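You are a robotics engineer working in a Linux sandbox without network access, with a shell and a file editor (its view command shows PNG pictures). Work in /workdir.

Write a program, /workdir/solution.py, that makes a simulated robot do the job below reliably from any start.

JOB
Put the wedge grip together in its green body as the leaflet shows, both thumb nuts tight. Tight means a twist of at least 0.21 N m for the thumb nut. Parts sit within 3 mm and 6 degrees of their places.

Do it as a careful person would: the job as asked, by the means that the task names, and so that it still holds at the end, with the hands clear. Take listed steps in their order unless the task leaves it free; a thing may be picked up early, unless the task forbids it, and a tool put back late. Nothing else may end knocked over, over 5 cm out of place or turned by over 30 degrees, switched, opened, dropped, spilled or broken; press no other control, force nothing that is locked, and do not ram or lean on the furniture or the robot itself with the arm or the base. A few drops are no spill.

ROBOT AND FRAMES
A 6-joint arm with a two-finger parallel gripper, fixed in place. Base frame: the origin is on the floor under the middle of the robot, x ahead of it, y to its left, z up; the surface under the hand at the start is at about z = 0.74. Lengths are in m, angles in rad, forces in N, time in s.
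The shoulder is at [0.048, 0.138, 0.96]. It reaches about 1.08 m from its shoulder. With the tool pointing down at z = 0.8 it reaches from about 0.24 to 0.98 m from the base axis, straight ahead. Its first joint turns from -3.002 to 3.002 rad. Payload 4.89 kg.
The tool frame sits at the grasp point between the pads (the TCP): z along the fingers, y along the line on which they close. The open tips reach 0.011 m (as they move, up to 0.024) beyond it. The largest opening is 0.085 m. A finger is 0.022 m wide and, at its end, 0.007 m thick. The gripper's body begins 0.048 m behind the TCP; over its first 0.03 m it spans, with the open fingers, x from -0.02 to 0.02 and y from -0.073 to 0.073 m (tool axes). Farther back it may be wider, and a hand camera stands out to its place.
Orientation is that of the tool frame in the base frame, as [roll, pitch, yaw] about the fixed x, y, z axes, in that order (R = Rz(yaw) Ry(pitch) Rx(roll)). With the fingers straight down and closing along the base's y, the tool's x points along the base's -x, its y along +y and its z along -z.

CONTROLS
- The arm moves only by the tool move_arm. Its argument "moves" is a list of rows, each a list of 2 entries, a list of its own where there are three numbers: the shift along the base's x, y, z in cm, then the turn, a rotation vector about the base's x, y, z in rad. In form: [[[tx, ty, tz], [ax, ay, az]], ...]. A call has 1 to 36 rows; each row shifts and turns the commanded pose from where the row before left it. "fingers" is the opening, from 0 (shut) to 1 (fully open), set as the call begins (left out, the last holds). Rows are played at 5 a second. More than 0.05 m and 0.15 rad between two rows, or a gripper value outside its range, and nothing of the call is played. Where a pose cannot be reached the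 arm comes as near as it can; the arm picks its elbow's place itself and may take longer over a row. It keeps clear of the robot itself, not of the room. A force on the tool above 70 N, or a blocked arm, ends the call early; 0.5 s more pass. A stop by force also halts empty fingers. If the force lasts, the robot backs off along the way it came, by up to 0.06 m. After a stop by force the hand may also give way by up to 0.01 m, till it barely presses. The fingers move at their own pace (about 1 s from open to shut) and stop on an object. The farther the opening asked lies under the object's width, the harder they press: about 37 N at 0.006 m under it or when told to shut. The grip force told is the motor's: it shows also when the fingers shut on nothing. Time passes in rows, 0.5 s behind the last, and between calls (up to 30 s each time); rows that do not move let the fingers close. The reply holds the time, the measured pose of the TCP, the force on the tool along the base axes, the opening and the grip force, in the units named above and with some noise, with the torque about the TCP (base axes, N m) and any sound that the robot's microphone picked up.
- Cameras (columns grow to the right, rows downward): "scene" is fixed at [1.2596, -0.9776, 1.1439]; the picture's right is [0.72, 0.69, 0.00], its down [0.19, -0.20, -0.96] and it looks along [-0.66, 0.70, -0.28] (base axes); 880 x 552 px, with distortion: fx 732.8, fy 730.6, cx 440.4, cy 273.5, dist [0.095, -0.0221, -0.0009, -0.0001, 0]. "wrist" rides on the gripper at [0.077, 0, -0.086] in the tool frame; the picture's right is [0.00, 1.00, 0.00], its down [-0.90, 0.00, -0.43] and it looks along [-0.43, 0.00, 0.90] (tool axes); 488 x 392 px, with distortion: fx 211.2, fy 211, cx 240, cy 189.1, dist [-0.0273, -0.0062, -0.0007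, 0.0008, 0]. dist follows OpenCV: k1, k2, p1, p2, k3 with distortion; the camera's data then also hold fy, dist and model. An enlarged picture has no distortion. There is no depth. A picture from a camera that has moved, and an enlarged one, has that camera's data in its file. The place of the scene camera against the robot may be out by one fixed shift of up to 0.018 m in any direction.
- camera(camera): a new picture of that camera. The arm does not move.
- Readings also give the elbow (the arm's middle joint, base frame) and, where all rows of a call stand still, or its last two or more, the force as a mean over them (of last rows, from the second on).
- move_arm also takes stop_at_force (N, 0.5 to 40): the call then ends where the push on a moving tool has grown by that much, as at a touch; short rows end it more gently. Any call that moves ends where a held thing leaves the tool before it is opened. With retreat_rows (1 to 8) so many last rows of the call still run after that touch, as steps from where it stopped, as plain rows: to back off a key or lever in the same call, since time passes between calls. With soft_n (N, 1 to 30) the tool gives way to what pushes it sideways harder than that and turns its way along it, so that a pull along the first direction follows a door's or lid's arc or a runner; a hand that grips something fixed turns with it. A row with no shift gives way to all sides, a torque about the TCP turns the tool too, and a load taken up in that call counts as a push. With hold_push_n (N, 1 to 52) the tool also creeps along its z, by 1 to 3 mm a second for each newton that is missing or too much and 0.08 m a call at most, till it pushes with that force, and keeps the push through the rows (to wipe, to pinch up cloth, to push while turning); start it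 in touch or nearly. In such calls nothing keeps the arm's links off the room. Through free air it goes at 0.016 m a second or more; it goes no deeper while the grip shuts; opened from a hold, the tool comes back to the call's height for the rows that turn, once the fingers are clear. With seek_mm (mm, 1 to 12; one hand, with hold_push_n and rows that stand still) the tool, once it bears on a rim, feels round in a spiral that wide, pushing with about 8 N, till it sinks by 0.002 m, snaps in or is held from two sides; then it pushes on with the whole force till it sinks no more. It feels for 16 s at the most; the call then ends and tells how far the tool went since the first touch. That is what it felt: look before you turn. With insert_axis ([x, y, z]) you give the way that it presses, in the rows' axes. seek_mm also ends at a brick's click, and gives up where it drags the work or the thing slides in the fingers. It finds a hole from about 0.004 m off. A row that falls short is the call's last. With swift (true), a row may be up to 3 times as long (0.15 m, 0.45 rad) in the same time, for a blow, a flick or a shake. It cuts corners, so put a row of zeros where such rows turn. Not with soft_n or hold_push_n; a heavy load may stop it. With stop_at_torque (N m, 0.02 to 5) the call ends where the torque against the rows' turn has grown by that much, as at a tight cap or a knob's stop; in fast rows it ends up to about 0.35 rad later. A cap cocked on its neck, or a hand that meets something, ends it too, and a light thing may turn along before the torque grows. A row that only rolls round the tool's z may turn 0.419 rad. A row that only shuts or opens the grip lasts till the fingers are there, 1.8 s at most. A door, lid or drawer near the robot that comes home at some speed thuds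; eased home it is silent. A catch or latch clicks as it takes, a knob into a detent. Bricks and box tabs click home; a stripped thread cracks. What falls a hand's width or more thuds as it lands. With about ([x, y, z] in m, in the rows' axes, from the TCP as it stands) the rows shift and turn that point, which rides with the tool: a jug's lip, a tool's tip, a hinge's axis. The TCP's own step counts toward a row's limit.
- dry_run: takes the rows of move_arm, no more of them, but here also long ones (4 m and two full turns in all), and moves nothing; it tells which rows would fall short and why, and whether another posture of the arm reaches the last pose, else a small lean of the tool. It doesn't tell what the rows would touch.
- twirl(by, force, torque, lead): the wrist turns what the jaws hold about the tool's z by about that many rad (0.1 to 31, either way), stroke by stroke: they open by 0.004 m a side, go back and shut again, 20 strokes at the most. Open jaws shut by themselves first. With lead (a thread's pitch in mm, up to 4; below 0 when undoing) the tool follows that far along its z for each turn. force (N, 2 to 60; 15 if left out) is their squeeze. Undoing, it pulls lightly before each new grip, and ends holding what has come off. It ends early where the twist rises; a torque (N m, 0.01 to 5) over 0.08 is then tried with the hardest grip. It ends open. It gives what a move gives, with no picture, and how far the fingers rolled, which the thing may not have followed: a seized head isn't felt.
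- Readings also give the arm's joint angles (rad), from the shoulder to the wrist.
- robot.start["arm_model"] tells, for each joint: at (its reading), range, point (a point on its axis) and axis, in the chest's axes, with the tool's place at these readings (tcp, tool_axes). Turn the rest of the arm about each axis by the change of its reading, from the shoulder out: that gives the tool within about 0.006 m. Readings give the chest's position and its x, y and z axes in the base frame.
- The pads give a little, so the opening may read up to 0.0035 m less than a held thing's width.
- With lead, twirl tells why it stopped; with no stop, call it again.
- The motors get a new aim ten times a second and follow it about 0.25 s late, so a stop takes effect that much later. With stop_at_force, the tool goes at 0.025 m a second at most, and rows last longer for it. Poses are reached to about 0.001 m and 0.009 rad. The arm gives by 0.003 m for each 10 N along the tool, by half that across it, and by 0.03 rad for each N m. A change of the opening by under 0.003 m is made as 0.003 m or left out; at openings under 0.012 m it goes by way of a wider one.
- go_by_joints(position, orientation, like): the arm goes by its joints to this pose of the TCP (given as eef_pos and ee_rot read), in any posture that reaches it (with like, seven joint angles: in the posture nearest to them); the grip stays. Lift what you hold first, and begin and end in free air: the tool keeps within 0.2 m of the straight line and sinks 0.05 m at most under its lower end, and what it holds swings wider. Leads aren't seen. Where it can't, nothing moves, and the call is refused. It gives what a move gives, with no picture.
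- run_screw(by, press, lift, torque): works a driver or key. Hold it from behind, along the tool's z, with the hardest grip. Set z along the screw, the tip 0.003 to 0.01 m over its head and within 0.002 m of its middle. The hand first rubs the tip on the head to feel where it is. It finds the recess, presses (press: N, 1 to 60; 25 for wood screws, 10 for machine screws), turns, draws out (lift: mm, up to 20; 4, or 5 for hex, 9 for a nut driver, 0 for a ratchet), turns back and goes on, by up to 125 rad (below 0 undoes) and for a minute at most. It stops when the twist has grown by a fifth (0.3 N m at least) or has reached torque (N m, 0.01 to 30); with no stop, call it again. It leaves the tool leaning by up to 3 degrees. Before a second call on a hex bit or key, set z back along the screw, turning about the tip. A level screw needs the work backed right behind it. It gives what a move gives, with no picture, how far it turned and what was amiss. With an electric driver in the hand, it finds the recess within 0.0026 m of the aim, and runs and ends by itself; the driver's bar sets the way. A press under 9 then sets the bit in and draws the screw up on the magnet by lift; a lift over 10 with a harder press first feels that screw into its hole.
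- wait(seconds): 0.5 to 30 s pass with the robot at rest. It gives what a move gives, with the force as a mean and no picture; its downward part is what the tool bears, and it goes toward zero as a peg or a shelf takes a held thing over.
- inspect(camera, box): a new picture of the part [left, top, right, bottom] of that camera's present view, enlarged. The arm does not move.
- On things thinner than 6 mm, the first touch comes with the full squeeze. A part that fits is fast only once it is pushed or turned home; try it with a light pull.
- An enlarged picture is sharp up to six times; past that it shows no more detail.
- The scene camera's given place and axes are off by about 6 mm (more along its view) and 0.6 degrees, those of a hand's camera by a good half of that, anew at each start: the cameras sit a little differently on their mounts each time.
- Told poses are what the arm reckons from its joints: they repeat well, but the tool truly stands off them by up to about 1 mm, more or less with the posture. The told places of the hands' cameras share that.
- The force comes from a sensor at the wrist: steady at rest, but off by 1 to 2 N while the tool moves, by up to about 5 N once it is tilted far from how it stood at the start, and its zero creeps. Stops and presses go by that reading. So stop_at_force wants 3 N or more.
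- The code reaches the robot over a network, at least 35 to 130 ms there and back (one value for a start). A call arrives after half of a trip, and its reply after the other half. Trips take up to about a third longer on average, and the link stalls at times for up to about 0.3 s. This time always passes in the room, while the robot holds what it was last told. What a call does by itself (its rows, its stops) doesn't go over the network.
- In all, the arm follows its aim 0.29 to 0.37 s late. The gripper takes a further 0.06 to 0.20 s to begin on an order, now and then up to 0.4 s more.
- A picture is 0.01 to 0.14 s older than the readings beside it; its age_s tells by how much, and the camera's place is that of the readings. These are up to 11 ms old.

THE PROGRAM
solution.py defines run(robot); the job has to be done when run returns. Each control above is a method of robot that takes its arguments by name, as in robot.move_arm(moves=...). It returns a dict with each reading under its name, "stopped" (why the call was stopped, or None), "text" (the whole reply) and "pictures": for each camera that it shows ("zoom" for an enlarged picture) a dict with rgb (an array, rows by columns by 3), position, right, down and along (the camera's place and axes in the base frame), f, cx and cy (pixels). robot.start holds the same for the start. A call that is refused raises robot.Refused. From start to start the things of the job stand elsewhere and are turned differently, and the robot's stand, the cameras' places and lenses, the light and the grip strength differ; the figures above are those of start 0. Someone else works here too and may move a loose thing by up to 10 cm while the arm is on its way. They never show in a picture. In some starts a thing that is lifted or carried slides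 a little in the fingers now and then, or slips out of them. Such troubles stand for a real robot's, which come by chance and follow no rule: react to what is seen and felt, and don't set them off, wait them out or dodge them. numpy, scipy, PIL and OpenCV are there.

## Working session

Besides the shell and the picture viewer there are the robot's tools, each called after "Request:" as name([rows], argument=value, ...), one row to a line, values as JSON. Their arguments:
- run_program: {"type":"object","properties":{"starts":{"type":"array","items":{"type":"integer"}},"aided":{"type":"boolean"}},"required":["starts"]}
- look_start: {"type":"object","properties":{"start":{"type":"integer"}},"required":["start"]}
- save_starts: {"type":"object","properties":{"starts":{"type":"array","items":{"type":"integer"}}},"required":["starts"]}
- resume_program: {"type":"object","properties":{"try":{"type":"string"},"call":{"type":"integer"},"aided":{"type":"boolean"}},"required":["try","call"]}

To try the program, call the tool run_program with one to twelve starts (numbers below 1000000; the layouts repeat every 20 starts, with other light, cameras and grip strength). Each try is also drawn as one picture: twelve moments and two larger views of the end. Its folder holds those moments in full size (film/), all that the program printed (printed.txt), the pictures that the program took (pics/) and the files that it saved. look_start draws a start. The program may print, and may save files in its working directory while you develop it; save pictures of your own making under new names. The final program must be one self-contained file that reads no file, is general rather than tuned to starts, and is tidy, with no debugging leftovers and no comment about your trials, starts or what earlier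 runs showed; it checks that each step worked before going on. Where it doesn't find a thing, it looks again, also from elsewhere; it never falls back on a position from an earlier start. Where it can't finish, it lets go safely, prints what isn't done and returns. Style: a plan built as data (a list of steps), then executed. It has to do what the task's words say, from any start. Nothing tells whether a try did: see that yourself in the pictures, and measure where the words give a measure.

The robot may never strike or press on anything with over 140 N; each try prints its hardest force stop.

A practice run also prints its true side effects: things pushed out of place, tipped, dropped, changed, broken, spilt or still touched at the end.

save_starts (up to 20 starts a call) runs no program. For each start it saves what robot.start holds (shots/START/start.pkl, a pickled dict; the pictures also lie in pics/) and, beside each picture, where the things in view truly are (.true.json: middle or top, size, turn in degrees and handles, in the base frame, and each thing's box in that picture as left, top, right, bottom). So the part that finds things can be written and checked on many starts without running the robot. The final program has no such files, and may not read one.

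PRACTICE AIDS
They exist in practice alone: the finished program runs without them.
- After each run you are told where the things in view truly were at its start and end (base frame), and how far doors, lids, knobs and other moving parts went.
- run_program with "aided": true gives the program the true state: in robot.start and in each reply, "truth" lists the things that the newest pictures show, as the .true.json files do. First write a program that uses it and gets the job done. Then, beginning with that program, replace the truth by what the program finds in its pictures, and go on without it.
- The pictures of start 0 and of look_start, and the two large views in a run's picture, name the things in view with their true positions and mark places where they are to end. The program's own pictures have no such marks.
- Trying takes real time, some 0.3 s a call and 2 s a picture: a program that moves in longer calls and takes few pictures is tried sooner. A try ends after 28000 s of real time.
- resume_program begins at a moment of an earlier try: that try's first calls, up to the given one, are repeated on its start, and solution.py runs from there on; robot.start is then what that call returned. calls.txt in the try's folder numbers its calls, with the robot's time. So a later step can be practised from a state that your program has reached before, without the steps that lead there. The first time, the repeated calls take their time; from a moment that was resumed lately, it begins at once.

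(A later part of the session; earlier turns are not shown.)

```bash
cd /workdir; cat src/45_eyes.py; sed -n 1,290p src/50_find.py
```

```text
# ---------------------------------------------------------------- the cameras

class Eyes:
    """Takes pictures, and keeps what is known of how each camera sits on its mount."""

    def __init__(self, robot, arm):
        self.robot, self.arm, self.lenses = robot, arm, robot.start["pictures"]
        self.mounts = {"wrist": np.eye(4), "scene": np.eye(4)}
        self.scene_true = False
        self.fixed = View(self.lenses["scene"], None).told
        self.holder = inv(arm.T) @ View(self.lenses["wrist"], None).told

    def place(self, camera, T):
        """Where a camera is while the tool is at T."""
        return (T @ self.holder if camera == "wrist" else self.fixed) @ self.mounts[camera]

    def frame(self, camera, points):
        """The part of the camera's present view that holds these points; None if they are out of it."""
        lens = self.lenses[camera]
        q = apply(inv(self.place(camera, self.arm.T)), points)
        q = np.clip(q[:, :2] / np.maximum(q[:, 2:], 0.01), -1.5, 1.5)
        pixels = q * (1 + lens["dist"][0] * np.sum(q * q, 1, keepdims=True)) * lens["f"] + [lens["cx"], lens["cy"]]
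        size = np.array(lens["rgb"].shape[1::-1])
        low, high = np.maximum(pixels.min(0) - 4, 0), np.minimum(pixels.max(0) + 4, size)
        if np.any(high <= low):
            return None
        half = size / 2 * np.clip(np.max((high - low) / size), 1 / 6, 1)
        middle = np.clip((low + high) / 2, half, size - half)
        return [int(round(v)) for v in np.r_[middle - half, middle + half]]

    def take(self, camera, points=None):
        """A picture, enlarged to these points if any are given."""
        part = None if points is None else self.frame(camera, points)
        if part is None:
            picture = self.robot.camera(camera=camera)["pictures"][camera]
        else:
            picture = self.robot.inspect(camera=camera, box=part)["pictures"]["zoom"]
        return View(picture, self.mounts[camera], hand_hulls(self.arm.T, self.arm.width))

    def station(self, target, away, heading, slant, tilt=0.0):
        """The tool's pose that puts the hand's camera so far from the target.

        The camera stands toward the heading as seen from the tool, and its ray slants that much
        from the tool's axis; a tilt lifts the camera's side of the hand.
        """
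        R = rot(heading * EZ) @ rot(np.pi * EX) @ rot(tilt * EY)
        ray = R @ [-np.sin(slant), 0, np.cos(slant)]
        return pose(target - away * ray - R @ self.holder[:3, 3], R)


# ---------------------------------------------------------------- finding things

LIKELY, SURE, CLEAR = 0.4, 0.55, 0.7  # scores of a part: worth a close look, borne out by one, beyond doubt
SLANTS = [rot(angle * rot(way * EZ) @ EX) for angle in (0, 0.22, 0.45, 0.7, 0.95)
          for way in np.linspace(0, 2 * np.pi, 1 + int(25 * np.sin(angle)), endpoint=False)]


def upright(spot, yaw):
    return pose(spot, rot(yaw * EZ))


def yaw_of(T):
    return np.arctan2(T[1, 0], T[0, 0])


def block(T, half):
    """The corners of a box round a pose."""
    return apply(T, np.array(list(itertools.product((-1, 1), repeat=3))) * half)


def green_tint(light, red, blue):
    return (red < -0.17) & (blue < 0.02)


def cloth_tint(light, red, blue):
    return (blue < -0.5) & (red < 0.22)


def find_standing(shape, views, spot, shifts, yaws, slack, screens=(), lift=0.01):
    """The best supported pose of a big thing that stands on the table near a spot, and its support."""
    found = []
    for guess in best_guesses(shape, views, [upright(spot, yaw) for yaw in yaws], shifts, slack, 5, screens):
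        T = fit(shape, views, guess, narrowing(1.5 * slack, MM), level(0.02, 0.1, lift), screens)
        found.append((T, support(shape, views, T, screens, 0.5 * MM)))
    return max(found, key=lambda item: item[1])


def find_body(view, table):
    """The body's pose from one view, and its support."""
    spots = np.array([0.6, 0, table]) + grid(0.8, 0.008)
    spots = spots[view.sees(spots + 0.02 * EZ)]
    green = cv2.blur(view.tinted(green_tint, np.median(view.rgb, (0, 1))), (31, 31))
    spots = spots[view.sample(green, spots + 0.02 * EZ) > 0.25]
    if not len(spots):
        return None, 0.0
    return find_standing(BODY, [view], spots.mean(0), spots - spots.mean(0), np.radians(np.arange(0, 360, 7.5)), 0.005)


def table_grey(view, spot):
    """The colour of the bare table round a spot."""
    points = spot + grid(0.45, 0.01)
    colours = view.sample(np.moveaxis(view.rgb, 2, 0), points[view.sees(points)]).T + 3.0
    gaudy = colours.max(1) / colours.min(1)
    return np.median(colours[gaudy <= np.percentile(gaudy, 30)], 0)


def best_views(views, point, screens, most=3, least=480):
    """The sharpest views that show a point, each from a place of its own."""
    chosen, ring = [], point + grid(0.025, 0.008)
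    for view in sorted(views, key=lambda v: -v.scale(point)):
        if len(chosen) < most and view.scale(point) > least and view.inside(view.project(ring), 3).all() and view.sees(ring, screens).mean() > 0.4 \
                and all(np.linalg.norm(view.eye - v.eye) > 0.02 for v in chosen):
            chosen.append(view)
    return chosen


class Part(Thing):
    """A part of the grip; one that is in its place has its seat in the body's frame."""

    def __init__(self, kind, T, berth=2 * MM):
        super().__init__(kind.shape, T, berth)
        self.kind, self.seat, self.sure = kind, None, False


class Room:
    """What stands where, and the looking that finds it out."""

    def __init__(self, arm, eyes):
        self.arm, self.eyes = arm, eyes
        self.body = self.leaflet = self.leaflet_seen = self.grey = self.due = None
        self.boards, self.clutter, self.lost, self.parts, self.refuted = {}, {}, {}, [], []

    def things(self, *but):
        known = [self.body, self.leaflet, *self.boards.values(), *self.clutter.values(), *self.parts]
        return [thing for thing in known if thing is not None and thing not in but]

    def screens(self, *but):
        return [hull for thing in self.things(*but) if thing.least < 0 for hull in thing.hulls]

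    def floor(self, spots, slabs=None):
        """The spots, each at the height of what a part would rest on there: the table, and the boards or these solids."""
        if slabs is None:
            slabs = [board.hulls[0] for board in self.boards.values()]
            slabs += [RACK.at(board.T) for board in self.boards.values() if board.shape is PIN_BOARD]
        spots = np.c_[spots[:, :2], np.full(len(spots), self.arm.table)]
        for top, slab in sorted(((slab.corners[:, 2].max(), slab) for slab in slabs), key=lambda item: item[0]):
            spots[slab.gap(np.c_[spots[:, :2], np.full(len(spots), top - 2 * MM)]) < 0, 2] = top
        return spots

    # ------------------------------------------------------------ going and looking

    def go(self, goal, held=None, grip=None):
        """Goes to a pose by a clear way, with a part in the hand or without; whether there was one."""
        self.watch_leaflet()
        load = None if held is None else (held.shape, grip)
        hang = 0.04 if held is None else goal[2, 3] - apply(goal @ grip, held.shape.corners)[:, 2].min()
        legs = self.arm.route(goal, self.things(held), self.arm.width, load, self.arm.table + 0.055 + hang)
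        if legs is None:
            return False
        stopped = self.arm.travel(legs, 3 if held is None else 2)
        if stopped:
            raise Trouble(f"the arm was stopped on its way ({stopped})")
        return True

    def brush(self, T):
        """The cost of a pose at which the robot's shoulder would touch the leaflet."""
        gap = self.arm.shoulder_gap(T, self.leaflet)
        return 0.0 if gap > 2 * MM else 0.8 - 100 * gap

    def watch_leaflet(self):
        """Follows the leaflet where the shoulder may have nudged it."""
        if self.leaflet_seen is not None and self.arm.shoulder_gap(self.arm.aim, self.leaflet) < 0.012:
            seen = self.fit_leaflet(self.eyes.take("scene"), self.leaflet_seen)
            self.leaflet.put(seen @ inv(self.leaflet_seen) @ self.leaflet.T)
            self.leaflet_seen = seen

    def fit_leaflet(self, view, T):
        return fit(LEAFLET, [view], T, narrowing(0.006, MM), level(0.01, 0.03, 1e-5), self.screens(self.leaflet))

    def stand(self, target, away, others=(), tilts=(0, 0.35, -0.2, -0.45), but=None):
        """Brings the hand's camera to where it sees the target, from another side than these other places."""
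        things, screens, here = self.things(), self.screens(but), self.arm.joints(self.arm.aim)
        ring, stations = target + 0.01 * EZ + grid(0.02, 0.01), []
        for heading, slant, tilt in itertools.product(np.arange(0, 6.28, 0.393), (0.1, 0.3, 0.5), tilts):
            T = self.eyes.station(target, away, heading, slant, tilt)
            q, eye = self.arm.joints(T), self.eyes.place("wrist", T)[:3, 3]
            if q is not None:
                ray = unit(eye - target)
                alike = sum(max(0, 0.7 - np.arccos(min(ray @ unit(other - target), 1))) for other in others)
                hidden = np.any([h.hides(ring, eye) for h in screens if h.in_way(target, 0.03, eye)] + [[False] * len(ring)], 0)
                swing = 0 if here is None else np.abs(q - here).max()
                stations.append((4 * alike + 4 * hidden.mean() + 0.25 * swing + 0.5 * abs(slant - tilt - 0.3)
                                 + 2 * self.brush(T), T))
        stations = [T for _, T in sorted(stations, key=lambda item: item[0])]
        free = (T for room in (0.015, 0.004) for T in stations
                if self.arm.arm_gap(T, things) > room and self.arm.hand_gap(T, self.arm.width, things) > 0.02)
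        if not any(self.go(T) for T in itertools.islice(free, 6)):
            raise Trouble("the camera cannot be brought into view")

    def shoot(self, spot, half, count):
        """From where the hand stands: the whole view, and count by count enlarged ones of a square round a spot."""
        axes = upright(spot, yaw_of(self.arm.T))
        tiles = [block(axes @ pose((x, y, 0.02)), [half / count + 0.02] * 2 + [0.02])
                 for x, y in itertools.product((np.arange(count) - (count - 1) / 2) * half, repeat=2)]
        return [self.eyes.take("wrist")] + [self.eyes.take("wrist", tile) for tile in tiles]

    # ------------------------------------------------------------ the body and what stands round it

    def find_fixtures(self, views, rough):
        """Finds the leaflet and the tub, which stand behind the body and beside it."""
        B, berth = self.body.T, 0.02 if rough else 0.001
        yaws = yaw_of(B) + np.radians(np.arange(-24, 25, 4))
        for name, shape, place in (("leaflet", LEAFLET, (0, 0.25, 0)), ("tub", TUB, (0.48, 0.05, 0))):
            T, score = find_standing(shape, views, apply(B, place), grid(0.15, 0.008), yaws, 0.007, self.body.hulls,
                                     0.01 if rough else 0.001)
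            T[2, 3] = self.arm.table
            if score > 0.3 and shape is LEAFLET:
                self.leaflet = Thing(shape, T, berth)
            elif score > 0.3:
                self.clutter.update(tub=Thing(shape, T, berth + 0.004), washing=Thing(WASHING, T, soft=True))

    def true_cameras(self):
        """Finds the body, and by it how the two cameras sit on their mounts."""
        for camera in ("scene", "wrist", "scene", "wrist", "scene", "wrist"):
            view = self.eyes.take(camera)
            B, score = find_body(view, self.arm.table)
            if score > 0.5:
                break
            if camera == "wrist":
                swung = turned(self.arm.aim, -0.6 * np.sign(self.arm.aim[1, 3]) * EZ, self.arm.foot)
                self.arm.straight(pose((*swung[:2, 3], self.arm.table + 0.35), swung[:3, :3]))
        else:
            raise Trouble("the green body is not to be seen")
        self.body = Thing(BODY, B, 0.02)
        self.find_fixtures([view], rough=True)
        self.body.put(shifted(B, (self.arm.table - B[2, 3]) * EZ))
        top, views = self.body.T @ pose((0, 0, 0.035)), []
        for away, tilt in ((0.28, 0), (0.22, 0.45), (0.28, 0), (0.22, 0.45)):
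            self.stand(top[:3, 3], away, [v.eye for v in views], (tilt,), self.body)
            views.append(self.eyes.take("wrist", block(top, [0.12, 0.075, 0.035])))
        B, _ = find_standing(BODY, views, self.body.T[:3, 3], grid(0.04, 0.003), [yaw_of(B)], 0.004)
        B = fit(BODY, views, B, narrowing(0.005) + [0.25 * MM] * 2, level(0.02, 0.1, 0.01), mount=self.eyes.mounts["wrist"])
        if min(support(BODY, [view], B) for view in views) < 0.45:
            raise Trouble("the hand's camera does not bear out where the body stands")
        self.body, self.arm.table = Thing(BODY, B), B[2, 3]
        return views

    def true_scene_camera(self):
        view, mount = self.eyes.take("scene", block(self.body.T @ pose((0, 0, 0.035)), [0.13, 0.08, 0.05])), self.eyes.mounts["scene"]
        B = self.body.T
        seen, _ = find_standing(BODY, [view], B[:3, 3], grid(0.05, 0.003), [yaw_of(B)], 0.002, lift=0.02)
        mount[:3, 3] += view.told[:3, :3].T @ (B[:3, 3] - seen[:3, 3])
        fit(BODY, [view], B, narrowing(0.002), loose(1e-5, 1e-5), mount=mount)
        self.eyes.scene_true = bool(support(BODY, [view], B) > 0.55)

    def find_boards(self, views):
        B, screens = self.body.T, self.body.hulls + (self.leaflet.hulls if self.leaflet else [])
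        for shape, side in ((JAW_BOARD, -1), (PIN_BOARD, 1)):
            spot = apply(B, (0.255 * side, 0, 0))
            wide = best_views([v for v in views if v.whole], spot, screens, least=0)
            T, score = find_standing(shape, wide, spot, grid(0.13, 0.007), yaw_of(B) + np.radians(np.arange(-90, 90, 4)),
                                     0.006, screens, 0.001)
            if score > 0.45:
                self.boards[side] = Thing(shape, fit(shape, views, T, narrowing(0.002), level(0.01, 0.05, 1e-4), screens), 0.5 * MM)

    def find_cloth(self, views):
        """A heap of cloth is kept as a soft thing round what shows its colour."""
        spots = self.body.T[:3, 3] + 0.03 * EZ + grid(0.8, 0.01)
        votes = np.zeros(len(spots))
        for view in (v for v in views if v.whole):
            shown = view.sample(cv2.blur(view.tinted(cloth_tint, self.grey), (15, 15)), spots) > 0.6
            votes += view.sees(spots, self.screens()) * np.where(shown, 1, -0.7)
        spots = spots[votes > 0.2]
        if len(spots) > 30:
            spots = spots[np.linalg.norm(spots - np.median(spots, 0), axis=1) < 0.12]
        if len(spots) > 30:
            rim = circle(0, 0, np.sqrt(len(spots) * 100 / np.pi) + 30, 12)
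            self.clutter["cloth"] = Thing(Shape([prism(rim, 0, 100, 30)], step=4 * MM), pose(spots.mean(0) - 0.03 * EZ), soft=True)

    # ------------------------------------------------------------ the loose parts

    def laid_flat(self, kind, T, screens):
        """The nearest pose to T in which a part lies flat, and whether there is something to lean on at T."""
        middle, points = apply(T, [kind.shape.middle]), apply(T, kind.shape.frame)
        base = self.floor(middle, [board.hulls[0] for board in self.boards.values()])[0, 2]
        propped = any(h.gap(points).min() < 4 * MM for h in screens if h.corners[:, 2].max() > base + MM)
        return kind.resting(kind.levelled(T[:3, :3]), self.floor(middle)[0]), propped

    def unlikely(self, kind, T, screens):
        """Whether a part at T would be sunk in the body or a board, or aslant with nothing to lean on."""
        points, (flat, propped) = apply(T, kind.shape.frame), self.laid_flat(kind, T, screens)
        return (self.body.gap(points) + self.body.berth < -3.5 * MM or not (propped or alike(flat, T, 5 * MM, 0.12))
                or any(board.hulls[0].gap(points + 4 * MM * EZ).min() < -2.5 * MM for board in self.boards.values()))

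    def judge(self, kind, views, T, screens):
        """How well the views bear out a part at this pose: by its edges and its colour, in the open."""
        points = apply(T, kind.shape.frame)
        shown, tinted = 0.0, 0.0
        for view, layer in itertools.product(views, (points, points[points[:, 2] > points[:, 2].max() - 4 * MM])):
            inner = layer + 0.25 * (layer.mean(0) - layer)
            seen = view.sees(inner, screens)
            shown = max(shown, seen.mean())
            if seen.sum() > 10:
                tinted = max(tinted, view.share(kind.tint, self.grey, inner[seen]))
        score = support(kind.shape, views, T, screens, 0.4 * MM)
        if kind is PIN and views:
            tinted = np.mean([gleam(view, T, self.grey, screens) for view in views])
            score += 0.45 * (tinted - score)
        return score - 0.4 * max(0.5 - tinted, 0) - max(0.4 - shown, 0) - 0.25 * self.unlikely(kind, T, screens)

    def locate(self, kind, views, spot, radius, ups, screens):
        """The best pose of a part that rests near a spot, flat or aslant, and its score."""
        heights = np.unique(self.floor(spot + grid(kind.shape.radius, 0.005))[:, 2])
        lies, found = [R for up in ups for R in kind.lies(up)], []
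        for z in heights:
            poses = [kind.resting(R, np.r_[spot[:2], z]) for R in lies]
            guesses = best_guesses(kind.shape, views, poses, grid(radius, 2 * MM), 2 * MM, 4, screens)
            found += self.scored(kind, views, guesses, level(0.01, 0.3, 0.7 * MM), screens)
        if 0.25 < max(score for score, _ in found) < (0.8 if len(heights) > 1 else CLEAR):
            guesses = self.tumbled(kind, views, spot, ups, screens)
            found += [(score - 0.04, T) for score, T in self.scored(kind, views, guesses, loose(0.01, 0.3), screens)]
        return max(found, key=lambda item: item[0])

    def scored(self, kind, views, guesses, give, screens):
        fits = [fit(kind.shape, views, T, narrowing(3 * MM, 0.4 * MM), give, screens) for T in guesses]
        return [(self.judge(kind, views, T, screens), T) for T in fits]

    def tumbled(self, kind, views, spot, ups, screens):
        """The best borne out poses in which a part could rest near a spot at any slant, on what stands there."""
        line = np.arange(-50, 51) * 2 * MM
        solids = [h for h in screens if h.gap(spot[None])[0] < 0.1 and h.corners[:, 2].max() < self.arm.table + 0.1]
        ground = self.floor(spot + [(x, y, 0) for x in line for y in line], solids)[:, 2].reshape(len(line), -1)
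        ground = minimum_filter(ground, 3)
        places, ways = grid(0.4 * kind.shape.radius + 0.006, 0.003), circle(0, 0, 1, 8).T
        views, leads = best_views(views, spot, screens, least=0) or views, []
        for R in [S @ R for up in ups for R in kind.lies(up) for S in SLANTS]:
            rim = (kind.shape.frame - kind.shape.middle) @ R.T
            x, y = np.moveaxis(np.round((places[:, None, :2] + rim[:, :2] - line[0]) / (2 * MM)).astype(int), -1, 0)
```

```bash
cd /workdir; sed -n 290,540p src/50_find.py; cat src/60_grasp.py
```

```text
            x, y = np.moveaxis(np.round((places[:, None, :2] + rim[:, :2] - line[0]) / (2 * MM)).astype(int), -1, 0)
            needs = ground[x, y] - rim[:, 2]
            middles = np.c_[spot[:2] + places[:, :2], needs.max(1)]
            borne = (needs > middles[:, 2:] - 4 * MM).astype(float) @ (rim[:, :2] @ ways > -5 * MM)
            middles = middles[borne.all(1)]
            if len(middles):
                T = pose(middles.mean(0) - R @ kind.shape.middle, R)
                shifts = middles - middles.mean(0)
                scores = sweep(kind.shape, views, [T], shifts, 2.5 * MM, screens)[0]
                leads.append((scores.max(), shifted(T, shifts[scores.argmax()])))
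        return [T for _, T in sorted(leads, key=lambda lead: -lead[0])[:12]]

    def likely_spots(self, kind, views, spots, up, screens):
        """The spots that show the kind's colour, and corners round them, in a good share of the views."""
        points = spots + 0.8 * np.ptp(kind.shape.corners @ up) * EZ
        votes = np.zeros(len(spots))
        for view in views:
            scale = view.f / max(view.eye[2] - self.arm.table, 0.1)
            tint = cv2.blur(view.tinted(kind.tint, self.grey), (int(0.35 * kind.shape.radius * scale) | 1,) * 2)
            near = np.ones((2 * int(0.8 * kind.shape.radius * scale) + 1,) * 2, np.uint8)
            edges = np.array([cv2.dilate(edges, near) for edges in view.edges])
            busy = np.minimum(edges, np.roll(edges, BINS // 2, 0)).max(0)
            here = (view.sample(tint, points) > 0.45) & ((view.sample(busy, points) > 45) | (kind in (PUSHER, PLATE)))
            sharp = view.f / np.maximum(view.local(points)[:, 2], 0.01) > 480
            votes += sharp * view.sees(points, screens) * np.where(here, 1, -0.5)
        return spots[votes > 0.4]

    def detect(self, kind, views, spots, ups):
        """Adds the missing parts of a kind that the views show at these spots."""
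        screens, spots, wanted = self.screens(), self.floor(spots), self.missing(kind)
        solid = [h for thing in self.things(*self.boards.values()) if thing.least < 0 for h in thing.hulls]
        spots = spots[np.min([h.gap(spots + 5 * MM * EZ) for h in solid], 0) > 3 * MM]
        for other, place in self.refuted:
            if other is kind:
                spots = spots[np.linalg.norm(spots[:, :2] - place[:2], axis=1) > 0.012]
        leads = []
        for up in ups:
            likely = self.likely_spots(kind, views, spots, up, screens)
            cells = np.floor(likely / [0.07, 0.07, 0.004])
            for cell in np.unique(cells, axis=0):
                group = likely[np.all(cells == cell, 1)]
                middle = group.mean(0)
                seeing = best_views(views, middle + 0.02 * EZ, screens, 2)
                if seeing:
                    scores = sweep(kind.shape, seeing, [kind.resting(R, middle) for R in kind.lies(up)],
                                   group - middle, 3 * MM, screens).max(0)
                    leads.append((scores.max(), group[scores.argmax()]))
        tried, found = [], []
        for _, spot in sorted(leads, key=lambda lead: -lead[0]):
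            if len(tried) == wanted + 4 or sum(score > CLEAR for score, _ in found) == wanted:
                break
            seeing = best_views(views, spot + 0.02 * EZ, screens)
            if seeing and all(np.linalg.norm(spot - other) > 0.015 for other in tried) \
                    and all(part.gap(spot[None] + 5 * MM * EZ) > 0 for _, part in found):
                tried.append(spot)
                score, T = self.locate(kind, seeing, spot, 0.012, ups, screens)
                found.append((score, Part(kind, T)))
                found[-1][1].sure = score > CLEAR and len(seeing) > 1
        self.admit(found)

    def admit(self, found):
        """Adds the best of these scored parts, as far as they are missing and stand apart from the others."""
        for score, part in sorted(found, key=lambda item: -item[0]):
            others = [other for other in self.parts if (part.kind, other.kind) != (PIN, CARRIER)]
            apart = all(other.gap(part.frame) > -7 * MM and other.gap(part.middle[None]) > 0 for other in others)
            if self.missing(part.kind) and score > LIKELY and apart:
                self.parts.append(part)

    def missing(self, kind):
        return kind.count - sum(part.kind is kind for part in self.parts)

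    def detect_all(self, views, wider):
        """Adds the missing parts, looking near the body and at their usual sides up, or wider."""
        spots = grid(0.62 if wider else 0.5, 0.004)
        spots = apply(self.body.T, spots[np.abs(spots[:, 1]) < (0.4 if wider else 0.28)] + (-0.06, 0.05, 0))
        for kind in KINDS:
            if kind is PIN and 1 in self.boards and self.missing(kind):
                sockets = apply(self.boards[1].T, np.c_[SOCKETS, [0, 0]] * MM)
                self.detect(kind, views, np.vstack([s + grid(0.004, 0.002) for s in sockets]), [EZ])
            if self.missing(kind) and (wider or kind is not PIN):
                self.detect(kind, views, spots, kind.ups if wider else kind.ups[:kind.usual])

    def survey(self, views=(), wanted=KINDS):
        """Looks over the table, again and from other sides, till all parts of the wanted kinds are found."""
        self.parts, self.refuted = [part for part in self.parts if part.seat is not None], []
        B, views, taken = self.body.T, list(views), {}
        areas = [((0.25, 0), 0.14, 0.3), ((0, 0.06), 0.15, 0.32), ((-0.3, 0.02), 0.27, 0.4)]
        wider = [((0.3, 0), 0.22, 0.36), ((0, -0.2), 0.25, 0.38), ((0, 0.1), 0.22, 0.36), ((-0.35, 0), 0.33, 0.45)]
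        for round_ in range(3):
            for (x, y), half, away in wider if round_ else areas:
                spot = apply(B, (x, y, 0))
                for _ in range(1 if round_ else 2):
                    self.stand(spot, away, taken.setdefault(round(x * 3), []))
                    shots = self.shoot(spot, half, 2 if half > 0.18 else 1)
                    taken[round(x * 3)].append(shots[0].eye)
                    views += shots
            if self.grey is None:
                self.true_scene_camera()
                wholes = [v for v in views if v.whole]
                self.grey = np.median([table_grey(view, B[:3, 3]) for view in wholes], 0)
                wholes.append(self.eyes.take("scene"))
                self.find_fixtures(wholes, rough=False)
                self.leaflet_seen = self.leaflet and self.fit_leaflet(wholes[-1], self.leaflet.T)
            self.find_boards(views)
            self.find_cloth(views)
            self.detect_all(views, round_)
            self.confirm_all()
            if not any(self.missing(kind) for kind in wanted):
                return

    def examine(self, part, views):
        """Finds a part anew, above all by the last of these views; whether it is about where it was thought to be."""
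        screens, last = self.screens(part), views[-1:]

        def refined(T, views):
            T = fit(part.shape, views, T, narrowing(2 * MM), [0.005, 0.005, 0.002, 0.05, 0.05, 0.1], screens)
            T = fit(part.shape, last, self.settled(part.kind, T, screens, *last), narrowing(MM), level(0.002, 0.02, 0.1 * MM), screens)
            return self.judge(part.kind, last, T, screens), T

        score, T = refined(part.T, views)
        if score < CLEAR:
            other = refined(self.locate(part.kind, last, part.middle, 0.016, part.kind.ups, screens)[1], last)
            if other[0] > score + 0.05:
                score, T = other
        if score < SURE:
            return False
        part.put(T)
        part.sure, part.berth = True, 0.0
        return True

    def settled(self, kind, T, screens, view):
        """The pose laid flat on what is under it, if it is all but that, or nearly and with nothing to lean on."""
        S, propped = self.laid_flat(kind, T, screens)
        if alike(S, T, 3.5 * MM, 0.05):
            return S
        if alike(S, T, 8 * MM, 0.2) and not propped:
            middle = apply(S, kind.shape.middle)
            return shifted(S, view.on_level(view.project(apply(T, kind.shape.middle)), middle[2]) - middle)
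        return T

    def confirm(self, part):
        """Looks at a doubtful part from close by, from two sides at need; whether it is there, else it is forgotten."""
        eyes = []
        try:
            for _ in range(2):
                self.stand(part.middle, 0.2, eyes, but=part)
                view = self.close_view(part)
                if self.examine(part, [view]):
                    return True
                eyes.append(view.eye)
        except Trouble as trouble:
            print(f"looking at a {part.kind.name}: {trouble}")
        self.forget(part)
        return False

    def forget(self, part):
        self.parts.remove(part)
        self.refuted.append((part.kind, part.middle))

    def confirm_all(self):
        for part in [p for p in self.parts if not p.sure]:
            self.confirm(part)

    def close_view(self, part):
        return self.eyes.take("wrist", block(pose(part.middle), [0.7 * part.shape.radius + 0.014] * 2 + [0.02]))

    def search(self, kind, spot):
        """Looks round a spot, then on the body and the boards, then everywhere, for a part that is not where it was."""
        spot, views = np.r_[spot[:2], self.arm.table], []
        self.lost[kind] = spot
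        self.body.berth = 0.04
        try:
            for _ in range(2):
                self.stand(spot, 0.3, [v.eye for v in views[:1]])
                views += self.shoot(spot, 0.15, 2)
            for part in [p for p in self.parts if p.seat is None]:
                screens = self.screens(part)
                seeing = best_views(views, part.middle, screens)
                T = fit(part.shape, seeing, part.T, narrowing(2 * MM, 0.4 * MM), loose(0.003, 0.05), screens)
                if seeing and self.judge(part.kind, seeing, T, screens) < 0.45:
                    self.parts.remove(part)
            for _ in range(3):
                refuted = len(self.refuted)
                for other in sorted(KINDS, key=lambda k: k is not kind):
                    if self.missing(other):
                        self.detect(other, views, spot + grid(0.2, 0.003), other.ups)
                self.confirm_all()
                if len(self.refuted) == refuted:
                    break
            for thing in sorted([self.body, *self.boards.values()], key=lambda thing: thing.gap(spot[None])):
                if self.missing(kind):
                    self.search_on(thing, kind)
            if self.missing(kind):
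                self.survey(wanted=[kind])
        finally:
            self.body.berth = 0.0

    def search_on(self, thing, kind):
        """Looks from four sides for a part that has fallen on the body or a board, or into its seat."""
        half, views, found = np.abs(thing.shape.corners).max(0), [], []
        top = thing.T @ pose(0.6 * half[2] * EZ)
        for _ in range(4):
            self.stand(top[:3, 3], 0.25, [v.eye for v in views], but=thing)
            views.append(self.eyes.take("wrist", block(top, half * (1, 1, 0) + 0.03)))
        screens, due = self.screens(), thing is self.body and kind is self.due.kind
        seats = [shifted(thing.T @ self.due.seat, z * MM * EZ) for z in (0, 4, 8) if due]
        heaps = (self.tumbled(kind, views, spot, kind.ups, screens) for spot in self.tinted_spots(thing, kind, views, screens))
        for guesses in itertools.chain([seats], heaps):
            found += self.scored(kind, views, guesses, loose(0.01, 0.3), screens)
            if any(score > CLEAR for score, _ in found):
                break
        for score, T in sorted(found, key=lambda item: -item[0]):
            part = Part(kind, T)
            if not any(other is kind and np.linalg.norm(place - part.middle) < 0.012 for other, place in self.refuted):
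                self.admit([(score, part)])
                self.confirm_all()

    def tinted_spots(self, thing, kind, views, screens):
        """The places over a thing, and round it if it is tall, where the views agree most on a kind's colour."""
        half = np.abs(thing.shape.corners).max(0) / MM
        margin = 0.6 * kind.shape.radius / MM if thing is self.body else 0
        lines = [np.arange(-h - margin, h + margin, 4) for h in half[:2]] + [np.arange(2, half[2] + 24, 4)]
        cells = np.stack(np.meshgrid(*lines, indexing="ij"), -1)
        points = apply(thing.T, cells.reshape(-1, 3) * MM)
        seen = np.array([view.sees(points, screens) for view in views])
        shown = np.array([view.sample(view.tinted(kind.tint, self.grey), points) for view in views])
        votes = (seen.sum(0) > 1) * np.clip(np.sum(seen * (1.5 * shown - 1), 0), 0, None)
        votes = gaussian_filter(votes.reshape(cells.shape[:3]), kind.shape.radius / 0.016, mode="constant").ravel()
        for _ in range(4):
            spot = points[votes.argmax()]
            if votes.max() > 0.02:
                yield spot
            votes[np.linalg.norm((points - spot)[:, :2], axis=1) < 0.8 * kind.shape.radius] = 0

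    def reckon_body(self, screens):
        """Takes the body, and all that goes by it, to be where the hand's camera now sees it; gives the view."""
        views = [self.eyes.take("wrist", block(self.body.T @ pose((0, 0, 0.04)), [0.1, 0.056, 0.02]))]
        B = fit(BODY, views, self.body.T, narrowing(1.5 * MM), [0.002, 0.002, 0.5 * MM, 0.002, 0.002, 0.005], screens)
        if support(BODY, views, B, screens) < 0.4:
            B, score = find_standing(BODY, views, B[:3, 3], grid(0.11, 0.004), yaw_of(B) + np.arange(-4, 5) * 0.08, 0.003,
                                     screens, 0.001)
            if score < 0.4:
                raise Trouble("the body is not where it was")
        change = B @ inv(self.body.T)
        for thing in [self.body] + [part for part in self.parts if part.seat is not None]:
            thing.put(change @ thing.T)
        if np.linalg.norm(apply(change, self.body.middle) - self.body.middle) < 3 * MM:
            mount = self.eyes.mounts["scene"]
            mount[:] = inv(self.eyes.fixed) @ change @ self.eyes.fixed @ mount
        return views


# ---------------------------------------------------------------- choosing grasps

HOVER, LIFT, BERTH, WEAK = pose((0, 0, -0.06)), 0.04, 2 * MM, 1.6
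Move = collections.namedtuple("Move", "cost start grasp opening end release seats")


def effort(move, part):
    """What it takes to bring a part to its seat, beginning with this move."""
    if move is None:
        return 100 + np.random.random()
    return move.cost + (0 if move.seats else 2 + 4 * np.linalg.norm(part.middle - move.end[:3, 3]))


class Planner:
    """Chooses how to take a part: straight to its seat if it can be, else to a free spot to take it anew."""

    def __init__(self, arm, room):
        self.arm, self.room, self.failed = arm, room, []

    def strain(self, part, T, grasp, widest=0.007):
        """The cost of having the hand round a part that is at T, and the opening to use; no room costs infinity."""
        tool, things = T @ grasp.pose, self.room.things(part)
        q = self.arm.joints(tool) if tool[2, 2] < -0.3 else None
        if q is None or self.arm.arm_gap(tool, things) < BERTH:
            return np.inf, None
        links = min(self.arm.arm_gap(S, things) for S in (tool, tool @ HOVER, shifted(tool, LIFT * EZ)))
        shut = min(self.arm.hand_gap(S, grasp.width, things) for S in (tool, shifted(tool, LIFT * EZ))) if links > 0 else -1
        cost = 0.5 * (1 + tool[2, 2]) + 20 * max(0.03 - links, 0) + 200 * max(0.005 - links, 0)
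        cost += max(abs(q[5]) - 2.6, 0) + 0.02 * abs(q[5])
        cost += self.room.brush(tool) + sum(alike(tool, S, 0.012, 0.2) for S in self.failed)
        best = np.inf, None
        for spare in (widest, 0.004, 0.0025) if shut > 0.3 * MM else ():
            opening = min(grasp.width + 2 * spare, OPEN)
            gap = min(shut, self.arm.hand_gap(tool, opening, things), self.arm.hand_gap(tool @ HOVER, opening, things))
            tight = 100 * (widest - spare) + 300 * max(0.003 - gap, 0)
            if gap > 0.3 * MM and cost + tight < best[0] and self.arm.hand_gap(tool, opening, [Thing(part.shape, T)]) > 0:
                best = cost + tight, opening
        return best

    def easiest(self, part, poses, grasp, widest=0.007):
        """Of these poses of the part: the least strain, the pose that has it, and the opening."""
        tried = [(*self.strain(part, T, grasp, widest), T) for T in poses]
        cost, opening, T = min(tried, key=lambda item: item[0])
        return cost, T, opening

    def direct(self, part, T, seat):
        """The best move that takes the part from T into its seat; None if there is none."""
        moves, same = [], [pose(R=S) for S in part.kind.same]
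        for grasp in part.kind.holds:
            first, start, opening = self.easiest(part, [T @ S for S in same], grasp)
            if first < np.inf:
                second, end, release = self.easiest(part, [seat @ S for S in same], grasp, 0.004)
                moves.append(Move(grasp.cost + first + second, start, grasp, opening, end, release, True))
        return min((move for move in moves if move.cost < np.inf), key=lambda move: move.cost, default=None)

    def free_spot(self, part):
        """The spot before the body that has most room round it and is easy to reach."""
        things = [t for t in self.room.things(part) if t not in self.room.boards.values()]
        spots = apply(self.room.body.T, [(x, y, 0) for x in (-0.08, -0.04, 0, 0.04, 0.08) for y in (-0.13, -0.16, -0.2)])

        def merit(spot):
            over = self.room.eyes.station(spot, 0.15, np.arctan2(spot[1], spot[0]) + np.pi, 0.5)
            edges = min([t.gap(spot[None] + 4 * MM * EZ) for t in self.room.boards.values()] + [0.06])
            return (min(min(t.gap(spot[None] + 0.02 * EZ) for t in things), 0.09) + edges
                    + 2 * min(self.arm.arm_gap(shifted(over, 0.03 * unit(spot * [1, 1, 0])), things), 0.03)
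                    - 0.05 * np.linalg.norm(spot[:2]))
        return max(spots, key=merit)

    def picks(self, kind, T, choices, ups):
        """The grasps that might take a part from T and lay it down with one of these sides up, the likeliest first."""
        options, poses = [], np.reshape([grasp.pose for grasp in choices], (-1, 4, 4))
        for S in [S for S in kind.same if S[2, 2] > 0][:kind.spins]:
            start = T @ pose(R=S)
            tools = start @ poses
            for up in ups:
                there = up @ S @ poses[:, :3, :3]
                fair = ((np.maximum(tools[:, 2, 2], there[:, 2]) < -0.4)
                        & (np.abs(tools[:, 2, 1]) < 0.45) & (np.abs(there[:, 1]) < 0.3))
                laid = kind.resting(Rotation.align_vectors([EZ], [S.T @ up])[0].as_matrix(), self.arm.table * EZ)
                options += [(choices[i].cost + 0.5 * (2 + tools[i, 2, 2] + there[i, 2]), start, choices[i], laid)
                            for i in np.nonzero(fair)[0]]
        for least, start, grasp, laid in sorted(options, key=lambda option: option[0]):
            if min(self.arm.hand_gap(S @ grasp.pose, grasp.width, []) for S in (start, laid)) > 0.3 * MM:
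                yield least, start, grasp, laid[:3, :3]

    def onward(self, part, T, seat):
        """The strain of taking a part anew from T, on its way to the seat."""
        count, nearer, _ = part.kind.regrasps(T, seat)
        if count == 0:
            move = self.direct(part, T, seat)
            return 4 if move is None else move.cost
        picks = self.picks(part.kind, T, part.kind.pinch_grasps, nearer)
        strains = (self.strain(part, start, grasp)[0] for _, start, grasp, _ in picks)
        return next((strain for strain in strains if strain < 1.5), 3)

    def carry_over(self, part, seat, choices, ups, spot):
        """The best move, by one of these grasps, that lays the part at a spot with one of these sides up; or None."""
        best, ends, outward = Move(np.inf, *[None] * 6), {}, np.arctan2(spot[1], spot[0])
        for least, start, grasp, R in self.picks(part.kind, part.T, choices, ups):
            if least > best.cost - 0.15:
                break
            first, opening = self.strain(part, start, grasp)
            if grasp.cost + first < best.cost - 0.2:
                if R.tobytes() not in ends:
                    poses = [part.kind.resting(rot((outward + k * np.pi / 4) * EZ) @ R, spot) for k in range(8)]
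                    later = np.array([self.onward(part, T, seat) + 5 * alike(part.kind.likest(T, part.T), part.T, 0.03, 0.3)
                                      for T in poses])
                    ends[R.tobytes()] = list(zip(poses, later - later.min()))
                for end, later in ends[R.tobytes()]:
                    second, release = self.strain(part, end, grasp)
                    if grasp.cost + first + second + later < best.cost:
                        best = Move(grasp.cost + first + second + later, start, grasp, opening, end, release, False)
        return best if best.cost < np.inf else None

    def choose(self, part, seat):
        """The next move for a part that is to end in this seat; None if it cannot be taken."""
        kind, move = part.kind, self.direct(part, part.T, seat)
        least = np.inf if move is None else move.cost
        if least < 2.5:
            return move
        _, nearer, up = kind.regrasps(part.T, seat)
        spot = self.free_spot(part)
        turning = next(self.picks(kind, part.T, kind.pinch_grasps, nearer), [0])[0]
        delay = max(1.2, 2 * turning - 0.6) if np.linalg.norm(part.middle[:2] - spot[:2]) > 0.04 else 4
        for choices, ups, handicap in ((kind.pinch_grasps, nearer, 0.5), (kind.pinch_grasps, [up], delay), (None, [up], delay)):
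            if least > handicap + 1:
                other = self.carry_over(part, seat, choices or kind.skew_grasps(tuple(up)), ups, spot)
                if other is not None and other.cost + handicap < least:
                    move, least = other, other.cost + handicap
        return move

    def drag(self, part):
        """Where to lay the shut finger tips on a part to draw it toward the free spot, and the shift; or None."""
        arm, things = self.arm, self.room.things(part)
        heights = part.shape.corners @ part.kind.levelled(part.T[:3, :3])[2]
        top = apply(part.T, part.shape.corners[heights > heights.max() - 0.1 * MM])
        outward, options = np.arctan2(*(part.middle - arm.foot)[1::-1]), []

        def room(tool):
            return min(arm.arm_gap(tool, things), arm.hand_gap(tool, 0, things), 0.008)

        for swing, tilt, side in itertools.product((0, -0.25, 0.25, -0.5, 0.5), (0.3, 0.5, 0.6, 0.7), (1, -1)):
            R = rot((outward + swing) * EZ) @ rot((np.pi - tilt) * EY) @ np.diag((side, side, 1))
            for corner, share in itertools.product(top[::len(top) // 8 + 1], (0.15, 0.3, 0.45)):
                tool = pose(top.mean(0) + share * (corner - top.mean(0)) - R @ (side * 0.011, 0, tip(0)), R)
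                options.append((room(tool) - 0.004 * share, tool))
        tool = max(options, key=lambda option: option[0])[1]
        way = unit((self.free_spot(part) - part.middle) * [1, 1, 0])
        for length, angle in itertools.product((0.05, 0.025), (0, 0.3, -0.3, 0.6, -0.6, 1, -1)):
            shifts = np.outer((0.25, 0.5, 0.75, 1), length * rot(angle * EZ) @ way)
            loads = [Thing(part.shape, shifted(part.T, shift + 3 * MM * EZ)) for shift in shifts]
            if min(room(shifted(tool, shift)) for shift in (0, *shifts)) > BERTH \
                    and min(arm.load_gap(load, things) for load in loads) > -MM:
                return tool, shifts[-1]
        return None

    def again(self, part, seat, move):
        """The same move for a part that has been seen more exactly, or another if that one won't do."""
        start = part.kind.likest(part.T, move.start)
        cost, opening = self.strain(part, start, move.grasp)
        if cost < move.cost + 0.3 and angle_between(start, move.start) < 0.35:
            return move._replace(start=start, opening=opening)
        return self.choose(part, seat)
```

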